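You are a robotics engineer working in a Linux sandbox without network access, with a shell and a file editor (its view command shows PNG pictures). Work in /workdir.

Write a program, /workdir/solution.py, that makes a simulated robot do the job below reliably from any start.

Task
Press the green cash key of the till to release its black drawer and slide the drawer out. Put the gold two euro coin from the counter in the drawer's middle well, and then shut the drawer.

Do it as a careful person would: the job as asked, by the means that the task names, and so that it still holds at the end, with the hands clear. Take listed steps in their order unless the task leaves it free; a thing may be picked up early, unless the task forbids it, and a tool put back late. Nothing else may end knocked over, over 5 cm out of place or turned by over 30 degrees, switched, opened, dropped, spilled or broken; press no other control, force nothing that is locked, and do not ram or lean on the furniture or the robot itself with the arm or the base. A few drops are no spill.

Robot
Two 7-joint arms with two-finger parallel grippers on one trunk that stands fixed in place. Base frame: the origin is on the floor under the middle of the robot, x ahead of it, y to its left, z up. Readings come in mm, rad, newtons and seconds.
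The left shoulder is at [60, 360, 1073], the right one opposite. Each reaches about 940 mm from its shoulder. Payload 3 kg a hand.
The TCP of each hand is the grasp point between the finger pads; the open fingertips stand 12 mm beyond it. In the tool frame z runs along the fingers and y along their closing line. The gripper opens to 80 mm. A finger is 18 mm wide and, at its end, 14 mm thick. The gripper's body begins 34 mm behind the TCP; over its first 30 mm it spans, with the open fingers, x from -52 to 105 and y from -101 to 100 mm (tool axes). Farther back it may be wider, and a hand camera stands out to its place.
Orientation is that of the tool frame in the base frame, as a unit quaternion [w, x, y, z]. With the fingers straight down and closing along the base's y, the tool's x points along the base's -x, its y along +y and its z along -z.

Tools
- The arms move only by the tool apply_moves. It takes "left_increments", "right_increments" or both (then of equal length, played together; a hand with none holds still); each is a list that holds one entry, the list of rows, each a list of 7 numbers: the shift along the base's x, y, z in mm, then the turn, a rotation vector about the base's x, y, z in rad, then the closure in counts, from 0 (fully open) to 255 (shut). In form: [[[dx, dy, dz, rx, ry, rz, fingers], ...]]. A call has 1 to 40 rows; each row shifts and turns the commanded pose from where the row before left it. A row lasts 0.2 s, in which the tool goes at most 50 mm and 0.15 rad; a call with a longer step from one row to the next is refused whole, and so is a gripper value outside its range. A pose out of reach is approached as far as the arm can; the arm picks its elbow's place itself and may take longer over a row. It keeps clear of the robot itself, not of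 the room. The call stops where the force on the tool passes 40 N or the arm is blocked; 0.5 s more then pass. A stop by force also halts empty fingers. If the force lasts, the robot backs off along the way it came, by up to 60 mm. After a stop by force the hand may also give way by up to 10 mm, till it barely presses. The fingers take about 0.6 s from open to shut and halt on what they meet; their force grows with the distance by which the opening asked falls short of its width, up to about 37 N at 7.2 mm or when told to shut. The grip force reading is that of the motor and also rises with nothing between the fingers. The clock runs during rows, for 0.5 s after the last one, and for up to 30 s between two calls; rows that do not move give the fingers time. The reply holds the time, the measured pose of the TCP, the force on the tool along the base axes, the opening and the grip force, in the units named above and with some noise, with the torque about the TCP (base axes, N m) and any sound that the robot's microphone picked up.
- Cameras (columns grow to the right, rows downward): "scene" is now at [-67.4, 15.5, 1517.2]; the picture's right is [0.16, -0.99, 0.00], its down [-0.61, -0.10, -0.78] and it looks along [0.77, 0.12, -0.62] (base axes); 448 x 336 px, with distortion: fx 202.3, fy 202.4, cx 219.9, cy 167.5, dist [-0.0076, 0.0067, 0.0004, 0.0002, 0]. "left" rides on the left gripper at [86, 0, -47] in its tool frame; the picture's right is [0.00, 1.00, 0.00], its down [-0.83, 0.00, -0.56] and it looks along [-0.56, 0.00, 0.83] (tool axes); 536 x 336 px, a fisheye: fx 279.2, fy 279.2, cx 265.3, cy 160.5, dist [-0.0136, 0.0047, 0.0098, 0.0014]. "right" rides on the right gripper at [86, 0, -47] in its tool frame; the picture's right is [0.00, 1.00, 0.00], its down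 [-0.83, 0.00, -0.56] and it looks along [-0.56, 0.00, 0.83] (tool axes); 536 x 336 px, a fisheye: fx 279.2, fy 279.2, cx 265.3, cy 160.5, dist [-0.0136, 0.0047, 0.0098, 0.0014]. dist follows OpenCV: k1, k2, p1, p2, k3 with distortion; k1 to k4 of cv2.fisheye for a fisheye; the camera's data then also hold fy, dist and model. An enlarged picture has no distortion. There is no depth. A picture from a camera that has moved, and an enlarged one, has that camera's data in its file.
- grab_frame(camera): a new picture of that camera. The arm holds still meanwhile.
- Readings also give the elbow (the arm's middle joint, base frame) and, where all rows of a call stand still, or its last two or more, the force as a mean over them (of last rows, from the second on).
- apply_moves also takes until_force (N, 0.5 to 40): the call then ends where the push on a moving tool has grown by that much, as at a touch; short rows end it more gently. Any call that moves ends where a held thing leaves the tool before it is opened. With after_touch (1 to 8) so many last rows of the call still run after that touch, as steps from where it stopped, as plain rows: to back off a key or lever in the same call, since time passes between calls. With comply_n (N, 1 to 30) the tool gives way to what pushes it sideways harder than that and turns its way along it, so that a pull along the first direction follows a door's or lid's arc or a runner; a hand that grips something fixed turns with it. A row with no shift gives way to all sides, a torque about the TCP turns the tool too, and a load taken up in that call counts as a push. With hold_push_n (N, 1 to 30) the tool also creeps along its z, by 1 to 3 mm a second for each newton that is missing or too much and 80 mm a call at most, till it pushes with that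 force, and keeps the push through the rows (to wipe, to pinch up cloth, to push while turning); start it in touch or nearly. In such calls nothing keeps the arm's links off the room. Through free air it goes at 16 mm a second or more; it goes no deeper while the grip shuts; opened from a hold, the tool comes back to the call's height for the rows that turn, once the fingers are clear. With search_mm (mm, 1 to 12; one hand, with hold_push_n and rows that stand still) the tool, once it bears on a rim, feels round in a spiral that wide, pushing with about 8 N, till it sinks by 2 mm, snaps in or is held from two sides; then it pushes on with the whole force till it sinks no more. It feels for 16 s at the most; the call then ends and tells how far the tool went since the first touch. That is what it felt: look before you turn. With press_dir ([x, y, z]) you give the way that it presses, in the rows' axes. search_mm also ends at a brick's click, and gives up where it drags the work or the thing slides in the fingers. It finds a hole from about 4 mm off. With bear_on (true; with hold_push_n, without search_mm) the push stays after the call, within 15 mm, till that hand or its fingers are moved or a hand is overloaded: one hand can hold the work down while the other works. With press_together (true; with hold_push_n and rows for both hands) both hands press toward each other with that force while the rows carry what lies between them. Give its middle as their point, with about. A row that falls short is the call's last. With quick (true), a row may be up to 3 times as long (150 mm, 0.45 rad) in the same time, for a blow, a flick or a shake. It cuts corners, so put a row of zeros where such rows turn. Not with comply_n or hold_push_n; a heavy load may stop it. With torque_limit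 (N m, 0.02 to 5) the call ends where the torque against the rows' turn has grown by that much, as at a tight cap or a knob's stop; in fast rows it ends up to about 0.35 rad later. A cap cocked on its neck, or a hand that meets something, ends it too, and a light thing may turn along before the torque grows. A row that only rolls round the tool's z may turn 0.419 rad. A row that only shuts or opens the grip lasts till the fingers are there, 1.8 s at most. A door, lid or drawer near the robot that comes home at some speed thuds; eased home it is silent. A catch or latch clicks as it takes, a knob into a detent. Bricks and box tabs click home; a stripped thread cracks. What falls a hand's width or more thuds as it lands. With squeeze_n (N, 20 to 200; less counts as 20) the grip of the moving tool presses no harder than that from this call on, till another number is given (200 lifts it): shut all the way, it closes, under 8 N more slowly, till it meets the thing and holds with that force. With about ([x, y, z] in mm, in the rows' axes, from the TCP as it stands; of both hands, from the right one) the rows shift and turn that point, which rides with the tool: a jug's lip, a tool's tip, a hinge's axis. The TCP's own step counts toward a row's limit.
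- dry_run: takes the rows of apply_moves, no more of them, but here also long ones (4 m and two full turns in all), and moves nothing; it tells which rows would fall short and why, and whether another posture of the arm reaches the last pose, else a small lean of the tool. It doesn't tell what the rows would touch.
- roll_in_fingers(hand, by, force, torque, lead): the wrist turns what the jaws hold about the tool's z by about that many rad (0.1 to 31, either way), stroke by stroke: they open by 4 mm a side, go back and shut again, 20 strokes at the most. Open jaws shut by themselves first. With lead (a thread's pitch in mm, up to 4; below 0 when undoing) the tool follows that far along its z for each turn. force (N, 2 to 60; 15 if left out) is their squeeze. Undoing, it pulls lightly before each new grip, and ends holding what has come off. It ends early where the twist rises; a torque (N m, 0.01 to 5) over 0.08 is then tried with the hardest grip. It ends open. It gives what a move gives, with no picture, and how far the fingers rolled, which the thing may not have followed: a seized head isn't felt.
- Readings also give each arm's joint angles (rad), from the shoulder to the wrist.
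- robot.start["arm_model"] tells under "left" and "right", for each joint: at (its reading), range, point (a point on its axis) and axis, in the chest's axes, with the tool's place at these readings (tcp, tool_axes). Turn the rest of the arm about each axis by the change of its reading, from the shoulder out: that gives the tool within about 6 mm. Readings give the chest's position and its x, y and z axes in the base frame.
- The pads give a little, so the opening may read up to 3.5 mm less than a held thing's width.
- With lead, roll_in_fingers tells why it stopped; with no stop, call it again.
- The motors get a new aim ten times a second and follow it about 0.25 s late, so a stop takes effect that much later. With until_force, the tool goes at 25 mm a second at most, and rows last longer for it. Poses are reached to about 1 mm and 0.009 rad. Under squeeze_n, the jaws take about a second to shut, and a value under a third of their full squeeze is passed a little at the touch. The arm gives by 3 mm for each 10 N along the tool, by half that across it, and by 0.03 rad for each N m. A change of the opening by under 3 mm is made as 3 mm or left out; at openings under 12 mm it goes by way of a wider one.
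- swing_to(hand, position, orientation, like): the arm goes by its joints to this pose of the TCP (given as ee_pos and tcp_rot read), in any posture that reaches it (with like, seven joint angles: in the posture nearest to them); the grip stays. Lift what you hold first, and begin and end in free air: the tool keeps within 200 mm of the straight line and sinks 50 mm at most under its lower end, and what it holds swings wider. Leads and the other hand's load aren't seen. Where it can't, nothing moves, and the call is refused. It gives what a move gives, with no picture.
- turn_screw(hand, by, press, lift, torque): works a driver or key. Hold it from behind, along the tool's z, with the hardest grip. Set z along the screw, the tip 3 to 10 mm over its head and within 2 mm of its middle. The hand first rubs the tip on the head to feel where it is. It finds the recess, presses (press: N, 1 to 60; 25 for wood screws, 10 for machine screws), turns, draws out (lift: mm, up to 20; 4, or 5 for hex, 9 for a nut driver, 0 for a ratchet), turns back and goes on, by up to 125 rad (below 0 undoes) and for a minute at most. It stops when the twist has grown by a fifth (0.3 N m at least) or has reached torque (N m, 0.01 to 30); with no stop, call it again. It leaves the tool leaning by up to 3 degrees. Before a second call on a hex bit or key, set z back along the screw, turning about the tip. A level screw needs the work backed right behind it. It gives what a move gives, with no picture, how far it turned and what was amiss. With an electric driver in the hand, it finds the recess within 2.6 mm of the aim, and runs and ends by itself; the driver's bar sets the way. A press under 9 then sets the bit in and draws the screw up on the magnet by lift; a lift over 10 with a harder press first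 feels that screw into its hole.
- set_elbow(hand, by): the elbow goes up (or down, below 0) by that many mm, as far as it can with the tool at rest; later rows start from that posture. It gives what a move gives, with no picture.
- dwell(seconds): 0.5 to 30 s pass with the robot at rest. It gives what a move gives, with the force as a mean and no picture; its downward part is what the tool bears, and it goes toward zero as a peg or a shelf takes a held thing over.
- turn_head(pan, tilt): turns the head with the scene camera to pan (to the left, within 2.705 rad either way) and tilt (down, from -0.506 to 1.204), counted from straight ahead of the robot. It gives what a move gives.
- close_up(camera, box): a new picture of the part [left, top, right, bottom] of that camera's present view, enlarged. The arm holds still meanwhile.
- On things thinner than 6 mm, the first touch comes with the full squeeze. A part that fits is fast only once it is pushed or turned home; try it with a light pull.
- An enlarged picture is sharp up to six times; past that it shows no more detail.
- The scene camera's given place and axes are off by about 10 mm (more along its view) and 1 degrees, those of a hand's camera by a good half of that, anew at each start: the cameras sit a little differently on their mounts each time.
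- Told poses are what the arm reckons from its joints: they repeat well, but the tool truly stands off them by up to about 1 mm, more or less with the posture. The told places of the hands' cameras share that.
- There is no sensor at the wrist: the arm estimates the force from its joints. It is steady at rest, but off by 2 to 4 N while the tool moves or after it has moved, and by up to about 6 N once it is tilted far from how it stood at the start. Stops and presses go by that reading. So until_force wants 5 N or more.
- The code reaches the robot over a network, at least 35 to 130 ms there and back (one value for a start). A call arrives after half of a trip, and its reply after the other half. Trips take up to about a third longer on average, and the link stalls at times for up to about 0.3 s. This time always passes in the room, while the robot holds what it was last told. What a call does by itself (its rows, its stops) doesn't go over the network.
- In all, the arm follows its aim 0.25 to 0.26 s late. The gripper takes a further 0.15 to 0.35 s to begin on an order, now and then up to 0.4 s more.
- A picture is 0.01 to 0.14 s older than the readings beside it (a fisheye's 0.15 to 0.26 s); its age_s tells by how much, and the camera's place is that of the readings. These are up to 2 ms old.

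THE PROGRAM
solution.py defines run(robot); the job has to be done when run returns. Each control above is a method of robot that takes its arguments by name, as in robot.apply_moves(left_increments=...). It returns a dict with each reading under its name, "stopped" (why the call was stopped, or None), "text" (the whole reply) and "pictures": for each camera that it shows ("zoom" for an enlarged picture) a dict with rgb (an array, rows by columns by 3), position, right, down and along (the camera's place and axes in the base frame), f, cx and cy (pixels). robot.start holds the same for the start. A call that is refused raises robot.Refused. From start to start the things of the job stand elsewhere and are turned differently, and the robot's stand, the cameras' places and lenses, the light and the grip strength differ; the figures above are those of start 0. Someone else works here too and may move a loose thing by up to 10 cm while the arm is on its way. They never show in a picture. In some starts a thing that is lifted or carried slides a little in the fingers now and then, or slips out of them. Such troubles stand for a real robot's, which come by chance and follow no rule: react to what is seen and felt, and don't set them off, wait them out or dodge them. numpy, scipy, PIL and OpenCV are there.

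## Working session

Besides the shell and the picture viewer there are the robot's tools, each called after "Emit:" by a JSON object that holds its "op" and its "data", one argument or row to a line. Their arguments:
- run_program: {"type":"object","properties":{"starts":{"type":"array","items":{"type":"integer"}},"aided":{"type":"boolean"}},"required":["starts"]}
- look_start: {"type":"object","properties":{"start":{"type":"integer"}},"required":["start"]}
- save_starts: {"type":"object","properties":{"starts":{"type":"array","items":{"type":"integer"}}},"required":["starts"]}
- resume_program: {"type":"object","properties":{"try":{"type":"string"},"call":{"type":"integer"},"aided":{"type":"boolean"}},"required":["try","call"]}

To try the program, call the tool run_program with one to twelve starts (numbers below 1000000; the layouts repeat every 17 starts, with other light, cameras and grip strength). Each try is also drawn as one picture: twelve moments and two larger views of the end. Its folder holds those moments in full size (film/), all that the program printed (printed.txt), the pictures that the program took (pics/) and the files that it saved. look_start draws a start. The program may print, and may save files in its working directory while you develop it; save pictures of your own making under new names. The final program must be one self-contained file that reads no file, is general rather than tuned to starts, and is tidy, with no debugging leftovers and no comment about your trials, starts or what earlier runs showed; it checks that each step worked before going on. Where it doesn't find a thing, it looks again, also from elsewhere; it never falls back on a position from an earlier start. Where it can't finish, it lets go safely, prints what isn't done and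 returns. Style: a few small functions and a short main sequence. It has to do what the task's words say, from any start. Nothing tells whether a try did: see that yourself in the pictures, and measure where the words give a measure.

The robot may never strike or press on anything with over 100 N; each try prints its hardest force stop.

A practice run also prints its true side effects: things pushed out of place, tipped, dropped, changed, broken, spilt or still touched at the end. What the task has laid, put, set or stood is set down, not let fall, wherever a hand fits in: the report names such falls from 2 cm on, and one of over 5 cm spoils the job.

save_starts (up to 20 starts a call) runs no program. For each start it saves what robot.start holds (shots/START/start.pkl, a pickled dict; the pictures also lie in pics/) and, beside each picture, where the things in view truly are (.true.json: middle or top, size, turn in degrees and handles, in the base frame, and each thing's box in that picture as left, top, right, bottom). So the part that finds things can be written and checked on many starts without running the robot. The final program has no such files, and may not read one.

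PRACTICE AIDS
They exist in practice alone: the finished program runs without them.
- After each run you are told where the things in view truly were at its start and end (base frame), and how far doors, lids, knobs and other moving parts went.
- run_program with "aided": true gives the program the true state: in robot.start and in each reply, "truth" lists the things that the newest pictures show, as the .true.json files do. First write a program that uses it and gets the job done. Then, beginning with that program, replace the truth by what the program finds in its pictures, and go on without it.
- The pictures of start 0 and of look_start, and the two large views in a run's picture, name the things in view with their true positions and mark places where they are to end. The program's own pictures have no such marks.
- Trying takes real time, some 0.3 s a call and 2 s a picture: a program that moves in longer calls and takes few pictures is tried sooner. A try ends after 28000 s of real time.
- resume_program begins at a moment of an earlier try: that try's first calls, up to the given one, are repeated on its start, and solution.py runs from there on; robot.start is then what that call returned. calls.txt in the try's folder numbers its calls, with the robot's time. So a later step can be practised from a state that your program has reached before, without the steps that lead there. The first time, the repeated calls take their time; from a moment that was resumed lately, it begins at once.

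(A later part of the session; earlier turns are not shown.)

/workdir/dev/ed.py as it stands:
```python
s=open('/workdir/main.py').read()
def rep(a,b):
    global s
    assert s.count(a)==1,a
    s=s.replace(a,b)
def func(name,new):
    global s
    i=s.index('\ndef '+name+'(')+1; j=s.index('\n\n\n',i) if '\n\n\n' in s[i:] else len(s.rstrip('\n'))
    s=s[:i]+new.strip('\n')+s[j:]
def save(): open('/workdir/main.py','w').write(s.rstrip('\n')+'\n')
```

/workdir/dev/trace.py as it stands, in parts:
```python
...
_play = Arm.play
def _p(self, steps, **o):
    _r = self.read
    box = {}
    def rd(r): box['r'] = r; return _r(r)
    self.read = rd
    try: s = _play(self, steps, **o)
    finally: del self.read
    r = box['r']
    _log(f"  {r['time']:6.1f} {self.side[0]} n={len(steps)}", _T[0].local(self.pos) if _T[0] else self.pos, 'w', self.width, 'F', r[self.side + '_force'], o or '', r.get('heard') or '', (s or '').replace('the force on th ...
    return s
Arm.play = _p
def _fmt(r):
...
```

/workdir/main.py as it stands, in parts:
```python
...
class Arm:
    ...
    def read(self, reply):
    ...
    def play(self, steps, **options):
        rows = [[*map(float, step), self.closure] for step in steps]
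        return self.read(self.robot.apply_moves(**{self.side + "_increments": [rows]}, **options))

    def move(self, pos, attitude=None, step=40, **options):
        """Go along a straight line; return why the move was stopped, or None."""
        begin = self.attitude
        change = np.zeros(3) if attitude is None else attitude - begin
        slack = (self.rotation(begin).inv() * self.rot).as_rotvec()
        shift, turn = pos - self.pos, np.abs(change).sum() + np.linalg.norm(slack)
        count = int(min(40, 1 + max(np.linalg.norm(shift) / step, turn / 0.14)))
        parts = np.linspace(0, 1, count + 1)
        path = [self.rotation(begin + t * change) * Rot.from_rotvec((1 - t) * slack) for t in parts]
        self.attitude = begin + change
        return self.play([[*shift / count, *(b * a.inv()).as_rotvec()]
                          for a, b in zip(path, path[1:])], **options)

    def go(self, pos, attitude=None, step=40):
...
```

Emit:
{"op": "run_program", "data": {
  "starts": [204,205,211,214,216,218,220,1343,2506,30007,451237,900011]
}}

```text
start 204: the program ran to its end; ended at 128 s after 90 calls; force stops 0; side effects: none; picture: runs/018_start204/film.png
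truly, at the start (base frame, mm): cash key middle [891.0, -8.0, 994.0], slid to -0.0 (shut 0.0, open 4.0); cash drawer middle [905.0, 110.0, 884.0], slid to 0.0 (shut 0.0, open 220.0); two euro coin middle [366.0, 51.0, 851.0], turned -86.0 degrees; drum tap middle [910.0, 425.0, 1160.0], turned to 0.0 degrees (shut 0.0, open 90.0); screw cap middle [568.0, 516.0, 1010.0], turned -86.0 degrees; card reader middle [563.0, 306.0, 876.0], turned -78.0 degrees; card reader five key middle [523.0, 297.0, 881.0], slid to -0.0 (shut 0.0, open 2.0); till power switch middle [892.0, 199.0, 992.0], turned to -8.0 degrees (shut 8.0, open -8.0); screw cap middle [581.0, 608.0, 1010.0], turned -86.0 degrees; card reader enter key middle [494.0, 274.0, 875.0], slid to -0.0 (shut 0.0, open 2.0); card reader cancel key middle [487.0, 306.0, 875.0], slid to -0.0 (shut 0.0, open 2.0); zero key middle [883.0, 108.0, 994.0], slid to -0.0 (shut 0.0, open 4.0); empty refill bottle middle [568.0, 516.0, 932.0], turned -86.0 degrees; double zero key middle [885.0, 72.0, 994.0], slid to -0.0 (shut 0.0, open 4.0); one key middle [923.0, 111.0, 994.0], slid to -0.0 (shut 0.0, open 4.0)
truly, at the end (base frame, mm): cash key middle [891.0, -8.0, 994.0], slid to -0.0 (shut 0.0, open 4.0); cash drawer middle [905.0, 110.0, 884.0], slid to -0.0 (shut 0.0, open 220.0); two euro coin middle [872.0, 108.0, 865.0], turned -86.0 degrees; zero key middle [883.0, 108.0, 994.0], slid to -0.0 (shut 0.0, open 4.0); double zero key middle [885.0, 72.0, 994.0], slid to -0.0 (shut 0.0, open 4.0); till power switch middle [892.0, 199.0, 992.0], turned to -8.0 degrees (shut 8.0, open -8.0); one key middle [923.0, 111.0, 994.0], slid to -0.0 (shut 0.0, open 4.0); two key middle [925.0, 75.0, 994.0], slid to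 -0.0 (shut 0.0, open 4.0); three key middle [928.0, 39.0, 994.0], slid to -0.0 (shut 0.0, open 4.0); four key middle [963.0, 114.0, 994.0], slid to -0.0 (shut 0.0, open 4.0); card key middle [931.0, -5.0, 994.0], slid to -0.0 (shut 0.0, open 4.0); five key middle [965.0, 78.0, 994.0], slid to -0.0 (shut 0.0, open 4.0); six key middle [968.0, 42.0, 994.0], slid to -0.0 (shut 0.0, open 4.0); plus key middle [971.0, -2.0, 994.0], slid to -0.0 (shut 0.0, open 4.0); seven key middle [1002.0, 117.0, 994.0], slid to -0.0 (shut 0.0, open 4.0); eight key middle [1005.0, 81.0, 994.0], slid to -0.0 (shut 0.0, open 4.0)
truly, parts that move: cash key slides from 0 (shut) to 4 (open) mm: -0 at the start, -0 to 3.6 on the way, -0 at the end; cash drawer slides from 0 (shut) to 220 (open) mm: 0 at the start, 0 to 212.6 on the way, -0 at the end; drum tap turns from 0 (shut) to 90 (open) degrees: 0 at the start, 0 to 0 on the way, 0 at the end; card reader five key slides from 0 (shut) to 2 (open) mm: -0 at the start, -0 to -0 on the way, -0 at the end; till power switch turns from 8 (shut) to -8 (open) degrees: -8 at the start, -8 to -8 on the way, -8 at the end; card reader enter key slides from 0 (shut) to 2 (open) mm: -0 at the start, -0 to -0 on the way, -0 at the end; card reader cancel key slides from 0 (shut) to 2 (open) mm: -0 at the start, -0 to -0 on the way, -0 at the end; zero key slides from 0 (shut) to 4 (open) mm: -0 at the start, -0 to -0 on the way, -0 at the end
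Done: the coin lies in the middle well and the drawer is shut.

start 205: the program ran to its end; ended at 137 s after 90 calls; force stops 0; side effects: none; picture: runs/018_start205/film.png
truly, at the start (base frame, mm): cash key middle [843.0, -33.0, 994.0], slid to -0.0 (shut 0.0, open 4.0); cash drawer middle [857.0, 84.0, 884.0], slid to 0.0 (shut 0.0, open 220.0); two euro coin middle [318.0, 25.0, 851.0], turned -86.0 degrees; screw cap middle [520.0, 491.0, 1010.0], turned -86.0 degrees; card reader five key middle [475.0, 272.0, 881.0], slid to -0.0 (shut 0.0, open 2.0); card reader enter key middle [447.0, 249.0, 875.0], slid to -0.0 (shut 0.0, open 2.0); card reader cancel key middle [440.0, 281.0, 875.0], slid to -0.0 (shut 0.0, open 2.0); card reader middle [515.0, 280.0, 876.0], turned -78.0 degrees; drum tap middle [862.0, 400.0, 1160.0], turned to 0.0 degrees (shut 0.0, open 90.0); screw cap middle [533.0, 582.0, 1010.0], turned -86.0 degrees
truly, at the end (base frame, mm): cash key middle [843.0, -33.0, 994.0], slid to -0.0 (shut 0.0, open 4.0); cash drawer middle [857.0, 84.0, 884.0], slid to -0.0 (shut 0.0, open 220.0); two euro coin middle [821.0, 82.0, 865.0], turned -86.0 degrees; zero key middle [835.0, 83.0, 994.0], slid to -0.0 (shut 0.0, open 4.0); double zero key middle [838.0, 47.0, 994.0], slid to -0.0 (shut 0.0, open 4.0); till power switch middle [844.0, 173.0, 992.0], turned to -8.0 degrees (shut 8.0, open -8.0); one key middle [875.0, 85.0, 994.0], slid to -0.0 (shut 0.0, open 4.0); two key middle [878.0, 50.0, 994.0], slid to -0.0 (shut 0.0, open 4.0); three key middle [880.0, 14.0, 994.0], slid to -0.0 (shut 0.0, open 4.0); four key middle [915.0, 88.0, 994.0], slid to -0.0 (shut 0.0, open 4.0); card key middle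 [883.0, -30.0, 994.0], slid to -0.0 (shut 0.0, open 4.0); five key middle [917.0, 52.0, 994.0], slid to -0.0 (shut 0.0, open 4.0); six key middle [920.0, 17.0, 994.0], slid to -0.0 (shut 0.0, open 4.0); screw cap middle [520.0, 491.0, 1010.0], turned -86.0 degrees; plus key middle [923.0, -27.0, 994.0], slid to -0.0 (shut 0.0, open 4.0); seven key middle [955.0, 91.0, 994.0], slid to -0.0 (shut 0.0, open 4.0)
truly, parts that move: cash key slides from 0 (shut) to 4 (open) mm: -0 at the start, -0 to 3.7 on the way, -0 at the end; cash drawer slides from 0 (shut) to 220 (open) mm: 0 at the start, 0 to 213.9 on the way, -0 at the end; card reader five key slides from 0 (shut) to 2 (open) mm: -0 at the start, -0 to -0 on the way, -0 at the end; card reader enter key slides from 0 (shut) to 2 (open) mm: -0 at the start, -0 to -0 on the way, -0 at the end; card reader cancel key slides from 0 (shut) to 2 (open) mm: -0 at the start, -0 to -0 on the way, -0 at the end; drum tap turns from 0 (shut) to 90 (open) degrees: 0 at the start, 0 to 0 on the way, 0 at the end; double zero key slides from 0 (shut) to 4 (open) mm: -0 at the start, -0 to -0 on the way, -0 at the end; card key slides from 0 (shut) to 4 (open) mm: -0 at the start, -0 to -0 on the way, -0 at the end
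Done: the coin lies in the middle well and the drawer is shut.

start 211: the program ran to its end; ended at 195 s after 137 calls; force stops 0; side effects: none; picture: runs/018_start211/film.png
truly, at the start (base frame, mm): cash key middle [884.0, 9.0, 994.0], slid to -0.0 (shut 0.0, open 4.0); cash drawer middle [892.0, 126.0, 884.0], slid to 0.0 (shut 0.0, open 220.0); two euro coin middle [356.0, 41.0, 851.0], turned -83.0 degrees; screw cap middle [535.0, 516.0, 1010.0], turned -83.0 degrees; drum tap middle [881.0, 442.0, 1160.0], turned to 0.0 degrees (shut 0.0, open 90.0); screw cap middle [544.0, 608.0, 1010.0], turned -83.0 degrees
truly, at the end (base frame, mm): cash key middle [884.0, 9.0, 994.0], slid to -0.0 (shut 0.0, open 4.0); cash drawer middle [892.0, 126.0, 884.0], slid to -0.0 (shut 0.0, open 220.0); two euro coin middle [853.0, 122.0, 865.0], turned 19.0 degrees; zero key middle [870.0, 124.0, 994.0], slid to -0.0 (shut 0.0, open 4.0); double zero key middle [874.0, 88.0, 994.0], slid to -0.0 (shut 0.0, open 4.0); till power switch middle [874.0, 215.0, 992.0], turned to -8.0 degrees (shut 8.0, open -8.0); one key middle [910.0, 129.0, 994.0], slid to -0.0 (shut 0.0, open 4.0); two key middle [914.0, 93.0, 994.0], slid to -0.0 (shut 0.0, open 4.0); three key middle [918.0, 57.0, 994.0], slid to -0.0 (shut 0.0, open 4.0); four key middle [949.0, 133.0, 994.0], slid to -0.0 (shut 0.0, open 4.0); card key middle [924.0, 13.0, 994.0], slid to -0.0 (shut 0.0, open 4.0); five key middle [954.0, 98.0, 994.0], slid to -0.0 (shut 0.0, open 4.0); six key middle [958.0, 62.0, 994.0], slid to -0.0 (shut 0.0, open 4.0); plus key middle [963.0, 18.0, 994.0], slid to -0.0 (shut 0.0, open 4.0); screw cap middle [535.0, 516.0, 1010.0], turned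 -83.0 degrees; seven key middle [989.0, 138.0, 994.0], slid to -0.0 (shut 0.0, open 4.0)
truly, parts that move: cash key slides from 0 (shut) to 4 (open) mm: -0 at the start, -0 to 3.8 on the way, -0 at the end; cash drawer slides from 0 (shut) to 220 (open) mm: 0 at the start, 0 to 214.2 on the way, -0 at the end; drum tap turns from 0 (shut) to 90 (open) degrees: 0 at the start, 0 to 0 on the way, 0 at the end; double zero key slides from 0 (shut) to 4 (open) mm: -0 at the start, -0 to -0 on the way, -0 at the end; card key slides from 0 (shut) to 4 (open) mm: -0 at the start, -0 to -0 on the way, -0 at the end; three key slides from 0 (shut) to 4 (open) mm: -0 at the start, -0 to -0 on the way, -0 at the end; zero key slides from 0 (shut) to 4 (open) mm: -0 at the start, -0 to -0 on the way, -0 at the end; two key slides from 0 (shut) to 4 (open) mm: -0 at the start, -0 to -0 on the way, -0 at the end
Looking again: the coin slipped out of the fingers.
Looking again: the coin is no longer where it was seen.
Done: the coin lies in the middle well and the drawer is shut.

start 214: the program ran to its end; ended at 133 s after 90 calls; force stops 0; side effects: none; picture: runs/018_start214/film.png
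truly, at the start (base frame, mm): cash key middle [897.0, -187.0, 994.0], slid to -0.0 (shut 0.0, open 4.0); cash drawer middle [932.0, -74.0, 884.0], slid to 0.0 (shut 0.0, open 220.0); two euro coin middle [391.0, -36.0, 851.0], turned -96.0 degrees; card reader enter key middle [557.0, 161.0, 875.0], slid to -0.0 (shut 0.0, open 2.0); card reader five key middle [589.0, 178.0, 881.0], slid to -0.0 (shut 0.0, open 2.0); card reader cancel key middle [556.0, 194.0, 875.0], slid to -0.0 (shut 0.0, open 2.0); screw cap middle [672.0, 387.0, 1010.0], turned -96.0 degrees; bank card middle [476.0, 56.0, 850.0], turned -84.0 degrees; desk bell middle [432.0, 211.0, 881.0], turned -96.0 degrees; card reader middle [630.0, 180.0, 876.0], turned -88.0 degrees
truly, at the end (base frame, mm): cash key middle [897.0, -187.0, 994.0], slid to -0.0 (shut 0.0, open 4.0); cash drawer middle [932.0, -74.0, 884.0], slid to -0.0 (shut 0.0, open 220.0); two euro coin middle [891.0, -69.0, 865.0], turned -96.0 degrees; zero key middle [910.0, -71.0, 994.0], slid to -0.0 (shut 0.0, open 4.0); double zero key middle [906.0, -107.0, 994.0], slid to -0.0 (shut 0.0, open 4.0); till power switch middle [935.0, 16.0, 992.0], turned to -8.0 degrees (shut 8.0, open -8.0); one key middle [950.0, -76.0, 994.0], slid to -0.0 (shut 0.0, open 4.0); two key middle [946.0, -111.0, 994.0], slid to -0.0 (shut 0.0, open 4.0); three key middle [942.0, -147.0, 994.0], slid to -0.0 (shut 0.0, open 4.0); four key middle [989.0, -80.0, 994.0], slid to -0.0 (shut 0.0, open 4.0); card key middle [937.0, -191.0, 994.0], slid to -0.0 (shut 0.0, open 4.0); five key middle [986.0, -116.0, 994.0], slid to -0.0 (shut 0.0, open 4.0); six key middle [982.0, -151.0, 994.0], slid to -0.0 (shut 0.0, open 4.0); plus key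 middle [977.0, -195.0, 994.0], slid to -0.0 (shut 0.0, open 4.0); seven key middle [1029.0, -84.0, 994.0], slid to -0.0 (shut 0.0, open 4.0); eight key middle [1025.0, -120.0, 994.0], slid to -0.0 (shut 0.0, open 4.0)
truly, parts that move: cash key slides from 0 (shut) to 4 (open) mm: -0 at the start, -0 to 3.7 on the way, -0 at the end; cash drawer slides from 0 (shut) to 220 (open) mm: 0 at the start, 0 to 213.7 on the way, -0 at the end; card reader enter key slides from 0 (shut) to 2 (open) mm: -0 at the start, -0 to -0 on the way, -0 at the end; card reader five key slides from 0 (shut) to 2 (open) mm: -0 at the start, -0 to -0 on the way, -0 at the end; card reader cancel key slides from 0 (shut) to 2 (open) mm: -0 at the start, -0 to -0 on the way, -0 at the end; double zero key slides from 0 (shut) to 4 (open) mm: -0 at the start, -0 to -0 on the way, -0 at the end; card key slides from 0 (shut) to 4 (open) mm: -0 at the start, -0 to -0 on the way, -0 at the end; three key slides from 0 (shut) to 4 (open) mm: -0 at the start, -0 to -0 on the way, -0 at the end
Done: the coin lies in the middle well and the drawer is shut.

start 216: the program ran to its end; ended at 135 s after 90 calls; force stops 0; side effects: none; picture: runs/018_start216/film.png
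truly, at the start (base frame, mm): cash key middle [847.0, -47.0, 994.0], slid to -0.0 (shut 0.0, open 4.0); cash drawer middle [868.0, 69.0, 884.0], slid to 0.0 (shut 0.0, open 220.0); two euro coin middle [326.0, 45.0, 851.0], turned -90.0 degrees; screw cap middle [558.0, 497.0, 1010.0], turned -90.0 degrees; drum tap middle [894.0, 383.0, 1160.0], turned to 0.0 degrees (shut 0.0, open 90.0); card reader five key middle [499.0, 281.0, 881.0], slid to -0.0 (shut 0.0, open 2.0); card reader middle [540.0, 287.0, 876.0], turned -82.0 degrees; till power switch middle [861.0, 159.0, 992.0], turned to -8.0 degrees (shut 8.0, open -8.0); card reader enter key middle [469.0, 260.0, 875.0], slid to -0.0 (shut 0.0, open 2.0); card reader cancel key middle [464.0, 292.0, 875.0], slid to -0.0 (shut 0.0, open 2.0); screw cap middle [578.0, 587.0, 1010.0], turned -90.0 degrees; empty refill bottle middle [558.0, 497.0, 932.0], turned -90.0 degrees; zero key middle [846.0, 69.0, 994.0], slid to -0.0 (shut 0.0, open 4.0); double zero key middle [846.0, 33.0, 994.0], slid to -0.0 (shut 0.0, open 4.0)
truly, at the end (base frame, mm): cash key middle [847.0, -47.0, 994.0], slid to -0.0 (shut 0.0, open 4.0); cash drawer middle [868.0, 69.0, 884.0], slid to -0.0 (shut 0.0, open 220.0); two euro coin middle [831.0, 71.0, 865.0], turned -91.0 degrees; zero key middle [846.0, 69.0, 994.0], slid to -0.0 (shut 0.0, open 4.0); double zero key middle [846.0, 33.0, 994.0], slid to -0.0 (shut 0.0, open 4.0); till power switch middle [861.0, 159.0, 992.0], turned to -8.0 degrees (shut 8.0, open -8.0); one key middle [886.0, 69.0, 994.0], slid to -0.0 (shut 0.0, open 4.0); two key middle [886.0, 33.0, 994.0], slid to -0.0 (shut 0.0, open 4.0); three key middle [887.0, -3.0, 994.0], slid to -0.0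 (shut 0.0, open 4.0); four key middle [926.0, 69.0, 994.0], slid to -0.0 (shut 0.0, open 4.0); card key middle [887.0, -47.0, 994.0], slid to -0.0 (shut 0.0, open 4.0); five key middle [926.0, 33.0, 994.0], slid to -0.0 (shut 0.0, open 4.0); six key middle [927.0, -3.0, 994.0], slid to -0.0 (shut 0.0, open 4.0); plus key middle [927.0, -47.0, 994.0], slid to -0.0 (shut 0.0, open 4.0); seven key middle [966.0, 70.0, 994.0], slid to -0.0 (shut 0.0, open 4.0); screw cap middle [558.0, 497.0, 1010.0], turned -90.0 degrees
truly, parts that move: cash key slides from 0 (shut) to 4 (open) mm: -0 at the start, -0 to 3.9 on the way, -0 at the end; cash drawer slides from 0 (shut) to 220 (open) mm: 0 at the start, 0 to 212.8 on the way, -0 at the end; drum tap turns from 0 (shut) to 90 (open) degrees: 0 at the start, 0 to 0 on the way, 0 at the end; card reader five key slides from 0 (shut) to 2 (open) mm: -0 at the start, -0 to -0 on the way, -0 at the end; till power switch turns from 8 (shut) to -8 (open) degrees: -8 at the start, -8 to -8 on the way, -8 at the end; card reader enter key slides from 0 (shut) to 2 (open) mm: -0 at the start, -0 to -0 on the way, -0 at the end; card reader cancel key slides from 0 (shut) to 2 (open) mm: -0 at the start, -0 to -0 on the way, -0 at the end; zero key slides from 0 (shut) to 4 (open) mm: -0 at the start, -0 to -0 on the way, -0 at the end
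Done: the coin lies in the middle well and the drawer is shut.

start 218: the program ran to its end; ended at 136 s after 90 calls; force stops 0; side effects: none; picture: runs/018_start218/film.png
truly, at the start (base frame, mm): cash key middle [870.0, -38.0, 994.0], slid to -0.0 (shut 0.0, open 4.0); cash drawer middle [905.0, 75.0, 884.0], slid to 0.0 (shut 0.0, open 220.0); two euro coin middle [364.0, 117.0, 851.0], turned -97.0 degrees; card reader enter key middle [532.0, 313.0, 875.0], slid to -0.0 (shut 0.0, open 2.0); card reader five key middle [564.0, 330.0, 881.0], slid to -0.0 (shut 0.0, open 2.0); card reader cancel key middle [531.0, 346.0, 875.0], slid to -0.0 (shut 0.0, open 2.0); screw cap middle [649.0, 537.0, 1010.0], turned -97.0 degrees; card reader middle [605.0, 331.0, 876.0], turned -89.0 degrees; desk bell middle [408.0, 364.0, 881.0], turned -97.0 degrees; bank card middle [450.0, 208.0, 850.0], turned -85.0 degrees
truly, at the end (base frame, mm): cash key middle [870.0, -38.0, 994.0], slid to -0.0 (shut 0.0, open 4.0); cash drawer middle [905.0, 75.0, 884.0], slid to -0.0 (shut 0.0, open 220.0); two euro coin middle [873.0, 79.0, 865.0], turned -91.0 degrees; zero key middle [883.0, 78.0, 994.0], slid to -0.0 (shut 0.0, open 4.0); double zero key middle [879.0, 42.0, 994.0], slid to -0.0 (shut 0.0, open 4.0); till power switch middle [909.0, 165.0, 992.0], turned to -8.0 degrees (shut 8.0, open -8.0); one key middle [923.0, 73.0, 994.0], slid to -0.0 (shut 0.0, open 4.0); two key middle [919.0, 37.0, 994.0], slid to -0.0 (shut 0.0, open 4.0); three key middle [915.0, 2.0, 994.0], slid to -0.0 (shut 0.0, open 4.0); four key middle [963.0, 69.0, 994.0], slid to -0.0 (shut 0.0, open 4.0); card key middle [910.0, -42.0, 994.0], slid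 to -0.0 (shut 0.0, open 4.0); five key middle [959.0, 33.0, 994.0], slid to -0.0 (shut 0.0, open 4.0); six key middle [954.0, -3.0, 994.0], slid to -0.0 (shut 0.0, open 4.0); plus key middle [949.0, -47.0, 994.0], slid to -0.0 (shut 0.0, open 4.0); seven key middle [1002.0, 64.0, 994.0], slid to -0.0 (shut 0.0, open 4.0); eight key middle [998.0, 28.0, 994.0], slid to -0.0 (shut 0.0, open 4.0)
truly, parts that move: cash key slides from 0 (shut) to 4 (open) mm: -0 at the start, -0 to 3.8 on the way, -0 at the end; cash drawer slides from 0 (shut) to 220 (open) mm: 0 at the start, 0 to 214.2 on the way, -0 at the end; card reader enter key slides from 0 (shut) to 2 (open) mm: -0 at the start, -0 to -0 on the way, -0 at the end; card reader five key slides from 0 (shut) to 2 (open) mm: -0 at the start, -0 to -0 on the way, -0 at the end; card reader cancel key slides from 0 (shut) to 2 (open) mm: -0 at the start, -0 to -0 on the way, -0 at the end; card key slides from 0 (shut) to 4 (open) mm: -0 at the start, -0 to -0 on the way, -0 at the end; double zero key slides from 0 (shut) to 4 (open) mm: -0 at the start, -0 to -0 on the way, -0 at the end; three key slides from 0 (shut) to 4 (open) mm: -0 at the start, -0 to -0 on the way, -0 at the end
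Done: the coin lies in the middle well and the drawer is shut.

start 220: the program ran to its end; ended at 257 s after 188 calls; force stops 0; side effects: none; picture: runs/018_start220/film.png
truly, at the start (base frame, mm): cash key middle [920.0, -69.0, 994.0], slid to -0.0 (shut 0.0, open 4.0); cash drawer middle [944.0, 46.0, 884.0], slid to 0.0 (shut 0.0, open 220.0); two euro coin middle [401.0, 32.0, 851.0], turned -91.0 degrees; screw cap middle [641.0, 480.0, 1010.0], turned -91.0 degrees; card reader five key middle [578.0, 265.0, 881.0], slid to -0.0 (shut 0.0, open 2.0); card reader enter key middle [548.0, 244.0, 875.0], slid to -0.0 (shut 0.0, open 2.0); card reader cancel key middle [544.0, 277.0, 875.0], slid to -0.0 (shut 0.0, open 2.0)
truly, at the end (base frame, mm): cash key middle [920.0, -69.0, 994.0], slid to -0.0 (shut 0.0, open 4.0); cash drawer middle [944.0, 46.0, 884.0], slid to -0.0 (shut 0.0, open 220.0); two euro coin middle [903.0, 46.0, 865.0], turned 173.0 degrees; zero key middle [922.0, 47.0, 994.0], slid to -0.0 (shut 0.0, open 4.0); double zero key middle [921.0, 11.0, 994.0], slid to -0.0 (shut 0.0, open 4.0); till power switch middle [938.0, 136.0, 992.0], turned to -8.0 degrees (shut 8.0, open -8.0); one key middle [962.0, 46.0, 994.0], slid to -0.0 (shut 0.0, open 4.0); two key middle [961.0, 10.0, 994.0], slid to -0.0 (shut 0.0, open 4.0); three key middle [961.0, -26.0, 994.0], slid to -0.0 (shut 0.0, open 4.0); four key middle [1002.0, 46.0, 994.0], slid to -0.0 (shut 0.0, open 4.0); card key middle [960.0, -70.0, 994.0], slid to -0.0 (shut 0.0, open 4.0); five key middle [1001.0, 10.0, 994.0], slid to -0.0 (shut 0.0, open 4.0); six key middle [1001.0, -26.0, 994.0], slid to -0.0 (shut 0.0, open 4.0); plus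 key middle [1000.0, -70.0, 994.0], slid to -0.0 (shut 0.0, open 4.0); seven key middle [1042.0, 45.0, 994.0], slid to -0.0 (shut 0.0, open 4.0); eight key middle [1041.0, 9.0, 994.0], slid to -0.0 (shut 0.0, open 4.0)
truly, parts that move: cash key slides from 0 (shut) to 4 (open) mm: -0 at the start, -0 to 3.8 on the way, -0 at the end; cash drawer slides from 0 (shut) to 220 (open) mm: 0 at the start, 0 to 215.5 on the way, -0 at the end; card reader five key slides from 0 (shut) to 2 (open) mm: -0 at the start, -0 to -0 on the way, -0 at the end; card reader enter key slides from 0 (shut) to 2 (open) mm: -0 at the start, -0 to -0 on the way, -0 at the end; card reader cancel key slides from 0 (shut) to 2 (open) mm: -0 at the start, -0 to -0 on the way, -0 at the end; double zero key slides from 0 (shut) to 4 (open) mm: -0 at the start, -0 to -0 on the way, -0 at the end; card key slides from 0 (shut) to 4 (open) mm: -0 at the start, -0 to -0 on the way, -0 at the end; three key slides from 0 (shut) to 4 (open) mm: -0 at the start, -0 to -0 on the way, -0 at the end
Looking again: the coin slipped out of the fingers.
Looking again: the coin slipped out of the fingers.
Done: the coin lies in the middle well and the drawer is shut.

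start 1343: the program ran to its end; ended at 135 s after 88 calls; force stops 0; side effects: none; picture: runs/018_start1343/film.png
truly, at the start (base frame, mm): cash key middle [891.0, -8.0, 994.0], slid to -0.0 (shut 0.0, open 4.0); cash drawer middle [905.0, 109.0, 884.0], slid to 0.0 (shut 0.0, open 220.0); two euro coin middle [366.0, 51.0, 851.0], turned -86.0 degrees; screw cap middle [568.0, 516.0, 1010.0], turned -86.0 degrees; card reader five key middle [523.0, 297.0, 881.0], slid to -0.0 (shut 0.0, open 2.0); card reader enter key middle [494.0, 274.0, 875.0], slid to -0.0 (shut 0.0, open 2.0); card reader middle [563.0, 305.0, 876.0], turned -78.0 degrees; card reader cancel key middle [488.0, 306.0, 875.0], slid to -0.0 (shut 0.0, open 2.0); drum tap middle [910.0, 425.0, 1160.0], turned to 0.0 degrees (shut 0.0, open 90.0); till power switch middle [892.0, 199.0, 992.0], turned to -8.0 degrees (shut 8.0, open -8.0); bank card middle [433.0, 156.0, 850.0], turned -74.0 degrees; desk bell middle [363.0, 301.0, 881.0], turned -86.0 degrees; zero key middle [883.0, 108.0, 994.0], slid to -0.0 (shut 0.0, open 4.0)
truly, at the end (base frame, mm): cash key middle [891.0, -8.0, 994.0], slid to -0.0 (shut 0.0, open 4.0); cash drawer middle [905.0, 109.0, 884.0], slid to -0.0 (shut 0.0, open 220.0); two euro coin middle [869.0, 107.0, 865.0], turned -87.0 degrees; zero key middle [883.0, 108.0, 994.0], slid to -0.0 (shut 0.0, open 4.0); double zero key middle [885.0, 72.0, 994.0], slid to -0.0 (shut 0.0, open 4.0); till power switch middle [892.0, 199.0, 992.0], turned to -8.0 degrees (shut 8.0, open -8.0); one key middle [923.0, 111.0, 994.0], slid to -0.0 (shut 0.0, open 4.0); two key middle [925.0, 75.0, 994.0], slid to -0.0 (shut 0.0, open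 4.0); three key middle [928.0, 39.0, 994.0], slid to -0.0 (shut 0.0, open 4.0); four key middle [963.0, 113.0, 994.0], slid to -0.0 (shut 0.0, open 4.0); card key middle [931.0, -5.0, 994.0], slid to -0.0 (shut 0.0, open 4.0); five key middle [965.0, 78.0, 994.0], slid to -0.0 (shut 0.0, open 4.0); six key middle [968.0, 42.0, 994.0], slid to -0.0 (shut 0.0, open 4.0); plus key middle [971.0, -2.0, 994.0], slid to -0.0 (shut 0.0, open 4.0); seven key middle [1003.0, 116.0, 994.0], slid to -0.0 (shut 0.0, open 4.0); eight key middle [1005.0, 80.0, 994.0], slid to -0.0 (shut 0.0, open 4.0)
truly, parts that move: cash key slides from 0 (shut) to 4 (open) mm: -0 at the start, -0 to 3.9 on the way, -0 at the end; cash drawer slides from 0 (shut) to 220 (open) mm: 0 at the start, 0 to 213.4 on the way, -0 at the end; card reader five key slides from 0 (shut) to 2 (open) mm: -0 at the start, -0 to -0 on the way, -0 at the end; card reader enter key slides from 0 (shut) to 2 (open) mm: -0 at the start, -0 to -0 on the way, -0 at the end; card reader cancel key slides from 0 (shut) to 2 (open) mm: -0 at the start, -0 to -0 on the way, -0 at the end; drum tap turns from 0 (shut) to 90 (open) degrees: 0 at the start, 0 to 0 on the way, 0 at the end; till power switch turns from 8 (shut) to -8 (open) degrees: -8 at the start, -8 to -8 on the way, -8 at the end; zero key slides from 0 (shut) to 4 (open) mm: -0 at the start, -0 to -0 on the way, -0 at the end
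Looking again: the coin slipped out of the fingers.
Done: the coin lies in the middle well and the drawer is shut.

start 2506: the program ran to its end; ended at 132 s after 90 calls; force stops 0; side effects: none; picture: runs/018_start2506/film.png
truly, at the start (base frame, mm): cash key middle [884.0, 9.0, 994.0], slid to -0.0 (shut 0.0, open 4.0); cash drawer middle [892.0, 126.0, 884.0], slid to 0.0 (shut 0.0, open 220.0); two euro coin middle [356.0, 41.0, 851.0], turned -83.0 degrees; screw cap middle [535.0, 516.0, 1010.0], turned -83.0 degrees; drum tap middle [881.0, 442.0, 1160.0], turned to 0.0 degrees (shut 0.0, open 90.0); screw cap middle [544.0, 608.0, 1010.0], turned -83.0 degrees; card reader five key middle [501.0, 294.0, 881.0], slid to -0.0 (shut 0.0, open 2.0)
truly, at the end (base frame, mm): cash key middle [884.0, 9.0, 994.0], slid to -0.0 (shut 0.0, open 4.0); cash drawer middle [892.0, 126.0, 884.0], slid to -0.0 (shut 0.0, open 220.0); two euro coin middle [863.0, 123.0, 865.0], turned -69.0 degrees; zero key middle [870.0, 124.0, 994.0], slid to -0.0 (shut 0.0, open 4.0); double zero key middle [874.0, 88.0, 994.0], slid to -0.0 (shut 0.0, open 4.0); till power switch middle [874.0, 215.0, 992.0], turned to -8.0 degrees (shut 8.0, open -8.0); one key middle [910.0, 129.0, 994.0], slid to -0.0 (shut 0.0, open 4.0); two key middle [914.0, 93.0, 994.0], slid to -0.0 (shut 0.0, open 4.0); three key middle [918.0, 57.0, 994.0], slid to -0.0 (shut 0.0, open 4.0); four key middle [949.0, 133.0, 994.0], slid to -0.0 (shut 0.0, open 4.0); card key middle [924.0, 13.0, 994.0], slid to -0.0 (shut 0.0, open 4.0); five key middle [954.0, 98.0, 994.0], slid to -0.0 (shut 0.0, open 4.0); six key middle [958.0, 62.0, 994.0], slid to -0.0 (shut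 0.0, open 4.0); plus key middle [963.0, 18.0, 994.0], slid to -0.0 (shut 0.0, open 4.0); screw cap middle [535.0, 516.0, 1010.0], turned -83.0 degrees; seven key middle [989.0, 138.0, 994.0], slid to -0.0 (shut 0.0, open 4.0)
truly, parts that move: cash key slides from 0 (shut) to 4 (open) mm: -0 at the start, -0 to 3.8 on the way, -0 at the end; cash drawer slides from 0 (shut) to 220 (open) mm: 0 at the start, 0 to 213.5 on the way, -0 at the end; drum tap turns from 0 (shut) to 90 (open) degrees: 0 at the start, 0 to 0 on the way, 0 at the end; card reader five key slides from 0 (shut) to 2 (open) mm: -0 at the start, -0 to -0 on the way, -0 at the end; double zero key slides from 0 (shut) to 4 (open) mm: -0 at the start, -0 to -0 on the way, -0 at the end; card key slides from 0 (shut) to 4 (open) mm: -0 at the start, -0 to -0 on the way, -0 at the end; three key slides from 0 (shut) to 4 (open) mm: -0 at the start, -0 to -0 on the way, -0 at the end; zero key slides from 0 (shut) to 4 (open) mm: -0 at the start, -0 to -0 on the way, -0 at the end
Done: the coin lies in the middle well and the drawer is shut.

start 30007: the program ran to its end; ended at 133 s after 90 calls; force stops 0; side effects: none; picture: runs/018_start30007/film.png
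truly, at the start (base frame, mm): cash key middle [839.0, -62.0, 994.0], slid to -0.0 (shut 0.0, open 4.0); cash drawer middle [862.0, 54.0, 884.0], slid to 0.0 (shut 0.0, open 220.0); two euro coin middle [320.0, 43.0, 851.0], turned -91.0 degrees; screw cap middle [563.0, 489.0, 1010.0], turned -91.0 degrees; card reader five key middle [498.0, 274.0, 881.0], slid to -0.0 (shut 0.0, open 2.0); card reader enter key middle [468.0, 254.0, 875.0], slid to -0.0 (shut 0.0, open 2.0); card reader cancel key middle [464.0, 286.0, 875.0], slid to -0.0 (shut 0.0, open 2.0); card reader middle [539.0, 279.0, 876.0], turned -83.0 degrees; desk bell middle [339.0, 292.0, 881.0], turned -91.0 degrees
truly, at the end (base frame, mm): cash key middle [839.0, -62.0, 994.0], slid to -0.0 (shut 0.0, open 4.0); cash drawer middle [862.0, 54.0, 884.0], slid to -0.0 (shut 0.0, open 220.0); two euro coin middle [827.0, 57.0, 865.0], turned -92.0 degrees; zero key middle [840.0, 54.0, 994.0], slid to -0.0 (shut 0.0, open 4.0); double zero key middle [840.0, 18.0, 994.0], slid to -0.0 (shut 0.0, open 4.0); till power switch middle [857.0, 144.0, 992.0], turned to -8.0 degrees (shut 8.0, open -8.0); one key middle [880.0, 54.0, 994.0], slid to -0.0 (shut 0.0, open 4.0); two key middle [880.0, 18.0, 994.0], slid to -0.0 (shut 0.0, open 4.0); three key middle [879.0, -18.0, 994.0], slid to -0.0 (shut 0.0, open 4.0); four key middle [920.0, 53.0, 994.0], slid to -0.0 (shut 0.0, open 4.0); card key middle [879.0, -62.0, 994.0], slid to -0.0 (shut 0.0, open 4.0); five key middle [920.0, 17.0, 994.0], slid to -0.0 (shut 0.0, open 4.0); six key middle [919.0, -19.0, 994.0], slid to -0.0 (shut 0.0, open 4.0); plus key middle [919.0, -63.0, 994.0], slid to -0.0 (shut 0.0, open 4.0); screw cap middle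 [563.0, 489.0, 1010.0], turned -91.0 degrees; seven key middle [960.0, 52.0, 994.0], slid to -0.0 (shut 0.0, open 4.0)
truly, parts that move: cash key slides from 0 (shut) to 4 (open) mm: -0 at the start, -0 to 3.9 on the way, -0 at the end; cash drawer slides from 0 (shut) to 220 (open) mm: 0 at the start, 0 to 214.7 on the way, -0 at the end; card reader five key slides from 0 (shut) to 2 (open) mm: -0 at the start, -0 to -0 on the way, -0 at the end; card reader enter key slides from 0 (shut) to 2 (open) mm: -0 at the start, -0 to -0 on the way, -0 at the end; card reader cancel key slides from 0 (shut) to 2 (open) mm: -0 at the start, -0 to -0 on the way, -0 at the end; card key slides from 0 (shut) to 4 (open) mm: -0 at the start, -0 to -0 on the way, -0 at the end; double zero key slides from 0 (shut) to 4 (open) mm: -0 at the start, -0 to -0 on the way, -0 at the end; three key slides from 0 (shut) to 4 (open) mm: -0 at the start, -0 to -0 on the way, -0 at the end
Done: the coin lies in the middle well and the drawer is shut.

start 451237: the program ran to its end; ended at 128 s after 90 calls; force stops 0; side effects: none; picture: runs/018_start451237/film.png
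truly, at the start (base frame, mm): cash key middle [824.0, -101.0, 994.0], slid to -0.0 (shut 0.0, open 4.0); cash drawer middle [854.0, 13.0, 884.0], slid to 0.0 (shut 0.0, open 220.0); two euro coin middle [312.0, 31.0, 851.0], turned -94.0 degrees; screw cap middle [578.0, 463.0, 1010.0], turned -94.0 degrees
truly, at the end (base frame, mm): cash key middle [824.0, -101.0, 994.0], slid to -0.0 (shut 0.0, open 4.0); cash drawer middle [854.0, 13.0, 884.0], slid to -0.0 (shut 0.0, open 220.0); two euro coin middle [814.0, 17.0, 865.0], turned -93.0 degrees; zero key middle [832.0, 14.0, 994.0], slid to -0.0 (shut 0.0, open 4.0); double zero key middle [829.0, -22.0, 994.0], slid to -0.0 (shut 0.0, open 4.0); till power switch middle [853.0, 103.0, 992.0], turned to -8.0 degrees (shut 8.0, open -8.0); one key middle [872.0, 11.0, 994.0], slid to -0.0 (shut 0.0, open 4.0); two key middle [869.0, -25.0, 994.0], slid to -0.0 (shut 0.0, open 4.0); three key middle [867.0, -60.0, 994.0], slid to -0.0 (shut 0.0, open 4.0); four key middle [912.0, 9.0, 994.0], slid to -0.0 (shut 0.0, open 4.0); card key middle [863.0, -104.0, 994.0], slid to -0.0 (shut 0.0, open 4.0); five key middle [909.0, -27.0, 994.0], slid to -0.0 (shut 0.0, open 4.0); six key middle [906.0, -63.0, 994.0], slid to -0.0 (shut 0.0, open 4.0); plus key middle [903.0, -107.0, 994.0], slid to -0.0 (shut 0.0, open 4.0); screw cap middle [578.0, 463.0, 1010.0], turned -94.0 degrees; seven key middle [951.0, 6.0, 994.0], slid to -0.0 (shut 0.0, open 4.0)
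truly, parts that move: cash key slides from 0 (shut) to 4 (open) mm: -0 at the start, -0 to 3.7 on the way, -0 at the end; cash drawer slides from 0 (shut) to 220 (open) mm: 0 at the start, 0 to 213 on the way, -0 at the end; double zero key slides from 0 (shut) to 4 (open) mm: -0 at the start, -0 to -0 on the way, -0 at the end; card key slides from 0 (shut) to 4 (open) mm: -0 at the start, -0 to -0 on the way, -0 at the end; three key slides from 0 (shut) to 4 (open) mm: -0 at the start, -0 to -0 on the way, -0 at the end; zero key slides from 0 (shut) to 4 (open) mm: -0 at the start, -0 to -0 on the way, -0 at the end; two key slides from 0 (shut) to 4 (open) mm: -0 at the start, -0 to -0 on the way, -0 at the end; plus key slides from 0 (shut) to 4 (open) mm: -0 at the start, -0 to -0 on the way, -0 at the end
Done: the coin lies in the middle well and the drawer is shut.

start 900011: the program ran to its end; ended at 100 s after 70 calls; force stops 0; side effects: two euro coin was let fall 2 cm into its place; picture: runs/018_start900011/film.png
truly, at the start (base frame, mm): cash key middle [870.0, -38.0, 994.0], slid to -0.0 (shut 0.0, open 4.0); cash drawer middle [905.0, 75.0, 884.0], slid to 0.0 (shut 0.0, open 220.0); two euro coin middle [364.0, 117.0, 851.0], turned -97.0 degrees; card reader enter key middle [532.0, 313.0, 875.0], slid to -0.0 (shut 0.0, open 2.0); card reader five key middle [564.0, 330.0, 881.0], slid to -0.0 (shut 0.0, open 2.0); card reader cancel key middle [531.0, 346.0, 875.0], slid to -0.0 (shut 0.0, open 2.0); screw cap middle [649.0, 537.0, 1010.0], turned -97.0 degrees; card reader middle [605.0, 331.0, 876.0], turned -89.0 degrees; bank card middle [450.0, 208.0, 850.0], turned -85.0 degrees; desk bell middle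 [408.0, 364.0, 881.0], turned -97.0 degrees
truly, at the end (base frame, mm): cash key middle [870.0, -38.0, 994.0], slid to -0.0 (shut 0.0, open 4.0); cash drawer middle [691.0, 100.0, 884.0], slid to 215.6 (shut 0.0, open 220.0); two euro coin middle [366.0, 138.0, 851.0], turned -97.0 degrees; middle coin well top [635.0, 106.0, 864.0], turned -97.0 degrees; dip dish middle [453.0, 57.0, 865.0], turned -97.0 degrees; bank card middle [450.0, 208.0, 850.0], turned -85.0 degrees; desk bell middle [408.0, 364.0, 881.0], turned -97.0 degrees; card reader enter key middle [532.0, 313.0, 875.0], slid to -0.0 (shut 0.0, open 2.0); card reader cancel key middle [531.0, 346.0, 875.0], slid to -0.0 (shut 0.0, open 2.0); card reader five key middle [564.0, 330.0, 881.0], slid to -0.0 (shut 0.0, open 2.0); card reader middle [605.0, 331.0, 876.0], turned -89.0 degrees; screw cap middle [649.0, 537.0, 1010.0], turned -97.0 degrees; screw cap middle [679.0, 624.0, 1010.0], turned -97.0 degrees
truly, parts that move: cash key slides from 0 (shut) to 4 (open) mm: -0 at the start, -0 to 3.6 on the way, -0 at the end; cash drawer slides from 0 (shut) to 220 (open) mm: 0 at the start, 0 to 215.6 on the way, 215.6 at the end; card reader enter key slides from 0 (shut) to 2 (open) mm: -0 at the start, -0 to -0 on the way, -0 at the end; card reader five key slides from 0 (shut) to 2 (open) mm: -0 at the start, -0 to -0 on the way, -0 at the end; card reader cancel key slides from 0 (shut) to 2 (open) mm: -0 at the start, -0 to -0 on the way, -0 at the end; card key slides from 0 (shut) to 4 (open) mm: -0 at the start, -0 to -0 on the way, -0 at the end; double zero key slides from 0 (shut) to 4 (open) mm: -0 at the start, -0 to -0 on the way, -0 at the end; three key slides from 0 (shut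) to 4 (open) mm: -0 at the start, -0 to -0 on the way, -0 at the end
Looking again: the coin slipped out of the fingers.
Not done: put the coin in the middle well, shut the drawer (the right hand fell short: stopped in row 1 (right hand): the held thing left the tool; the commanded pose is now the measured one).
```

```bash
cd /workdir && ls runs/018_start900011 runs/018_start900011/pics runs/018_start900011/film; for s in 900011 1343 211 220; do echo == $s; sed -n 60,80p runs/018_start$s/calls.txt | tr '\n' ';' | sed 's/ s apply_moves//g'; echo; done; grep -l "slipped" runs/*/printed.txt; grep -h "left the tool" runs/*/log.txt | cut -c1-160
```

```text
runs/018_start900011:
calls.txt
film
film.png
pics
printed.txt
solution.py

runs/018_start900011/film:
00_0s.png
01_13s.png
02_18s.png
03_30s.png
04_43s.png
05_49s.png
06_61s.png
07_66s.png
08_76s.png
09_88s.png
10_94s.png
11_100s.png

runs/018_start900011/pics:
000_left.json
000_left.png
000_right.json
000_right.png
000_scene.json
000_scene.png
002_zoom.json
002_zoom.png
007_right.json
007_right.png
010_right.json
010_right.png
014_right.json
014_right.png
017_right.json
017_right.png
052_right.json
052_right.png
062_right.json
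062_right.png
066_right.json
066_right.png
072_right.json
072_right.png
076_right.json
076_right.png
== 900011
60 88.1;61 88.2 s grab_frame;62 89.7;63 91.8;64 92.7;65 94.4;66 96.0;67 97.2;68 98.0;69 99.2;70 100.4;
== 1343
60 93.5;61 93.7 s grab_frame;62 95.3;63 97.1;64 98.0;65 99.4;66 101.1;67 101.9;68 103.1;69 104.8;70 106.4;71 107.6;72 109.9;73 111.5;74 112.9;75 113.8;76 113.9 s grab_frame;77 114.7;78 116.3;79 118.1;80 123.3;
== 211
60 84.7;61 84.7 s grab_frame;62 86.1;63 88.0;64 88.8;65 90.4;66 92.0;67 92.8;68 93.9;69 95.0;70 96.2;71 97.6;72 98.3;73 98.4 s grab_frame;74 99.5;75 100.3;76 100.4 s grab_frame;77 102.6;78 103.3;79 103.4 s grab_frame;80 104.8;
== 220
60 87.6;61 87.7 s grab_frame;62 89.0;63 91.0;64 91.8;65 93.0;66 94.5;67 95.3;68 96.5;69 98.3;70 99.1;71 100.2;72 101.0;73 101.1 s grab_frame;74 102.0;75 102.8;76 102.9 s grab_frame;77 105.1;78 105.8;79 105.9 s grab_frame;80 106.8;
runs/012_start8/printed.txt
runs/014_start2/printed.txt
runs/017_start121/printed.txt
runs/018_start1343/printed.txt
runs/018_start211/printed.txt
runs/018_start220/printed.txt
runs/018_start900011/printed.txt
    51.5 r n=12 [-49.3   0.2  71.9] w 0.0 F [0.4, 2.1, -1.3]   stopped in row 2 (right hand): the held thing left the tool; the commanded pose is now the q [ 1.
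```

```bash
cd /workdir && PYTHONPATH=dev python - <<'EOF'
from ed import *
rep('''        """Go along a straight line; return why the move was stopped, or None."""''',
    '''        """Go along a straight line; return what stopped the move, or None."""''')
rep('''        return self.play([[*shift / count, *(b * a.inv()).as_rotvec()]
                          for a, b in zip(path, path[1:])], **options)
''','''        stopped = self.play([[*shift / count, *(b * a.inv()).as_rotvec()]
                             for a, b in zip(path, path[1:])], **options)
        if "left the tool" in str(stopped):
            return self.move(pos, None, step, **options)
        return stopped
''')
save()
EOF
python - <<'EOF'
p='/workdir/dev/trace.py'; s=open(p).read()
old=s[s.index("    try: s = _play(self, steps, **o)"):s.index("Arm.play = _p")]
logline=[l for l in old.split('\n') if l.strip().startswith('_log')][0]
new="    try: return _play(self, steps, **o)\n    finally:\n        del self.read\n        r = box['r']; s = r['stopped']\n    "+logline+"\n"
open(p,'w').write(s.replace(old,new))
EOF
cat main.py dev/trace.py > solution.py; python -c "import ast;ast.parse(open('solution.py').read())"; cat dev/awk.py | head -60
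```

```text
_fc = feel_counter
def feel_counter(arm, till):
    _fc(arm, till)
    key = till.at(KEYS[0])[:2]
    table = {(843, -33): (-262, 30), (839, -62): (-150, -40), (894, -65): (-352, 62), (928, -101): (-398, -75), (861, -15): (-410, 150)}
    x, y = table[min(table, key=lambda k: np.linalg.norm(key - k))]
    while True:
        try:
            coin, pic = search_counter(arm, till, 0)
            pick_coin(arm, coin, free_attitude(arm, till, coin, pic, np.pi))
            arm.go(till.at([x, y, 55]), [till.yaw, 0, np.pi if y < 100 else np.pi * 0.5], step=15)
            lay_coin(arm, till.at([x, y, 0]))
            break
        except Missed: arm.go(arm.pos + 100 * UP)
    arm.go(arm.pos + 200 * UP)
    _log('##### placed', x, y)
```

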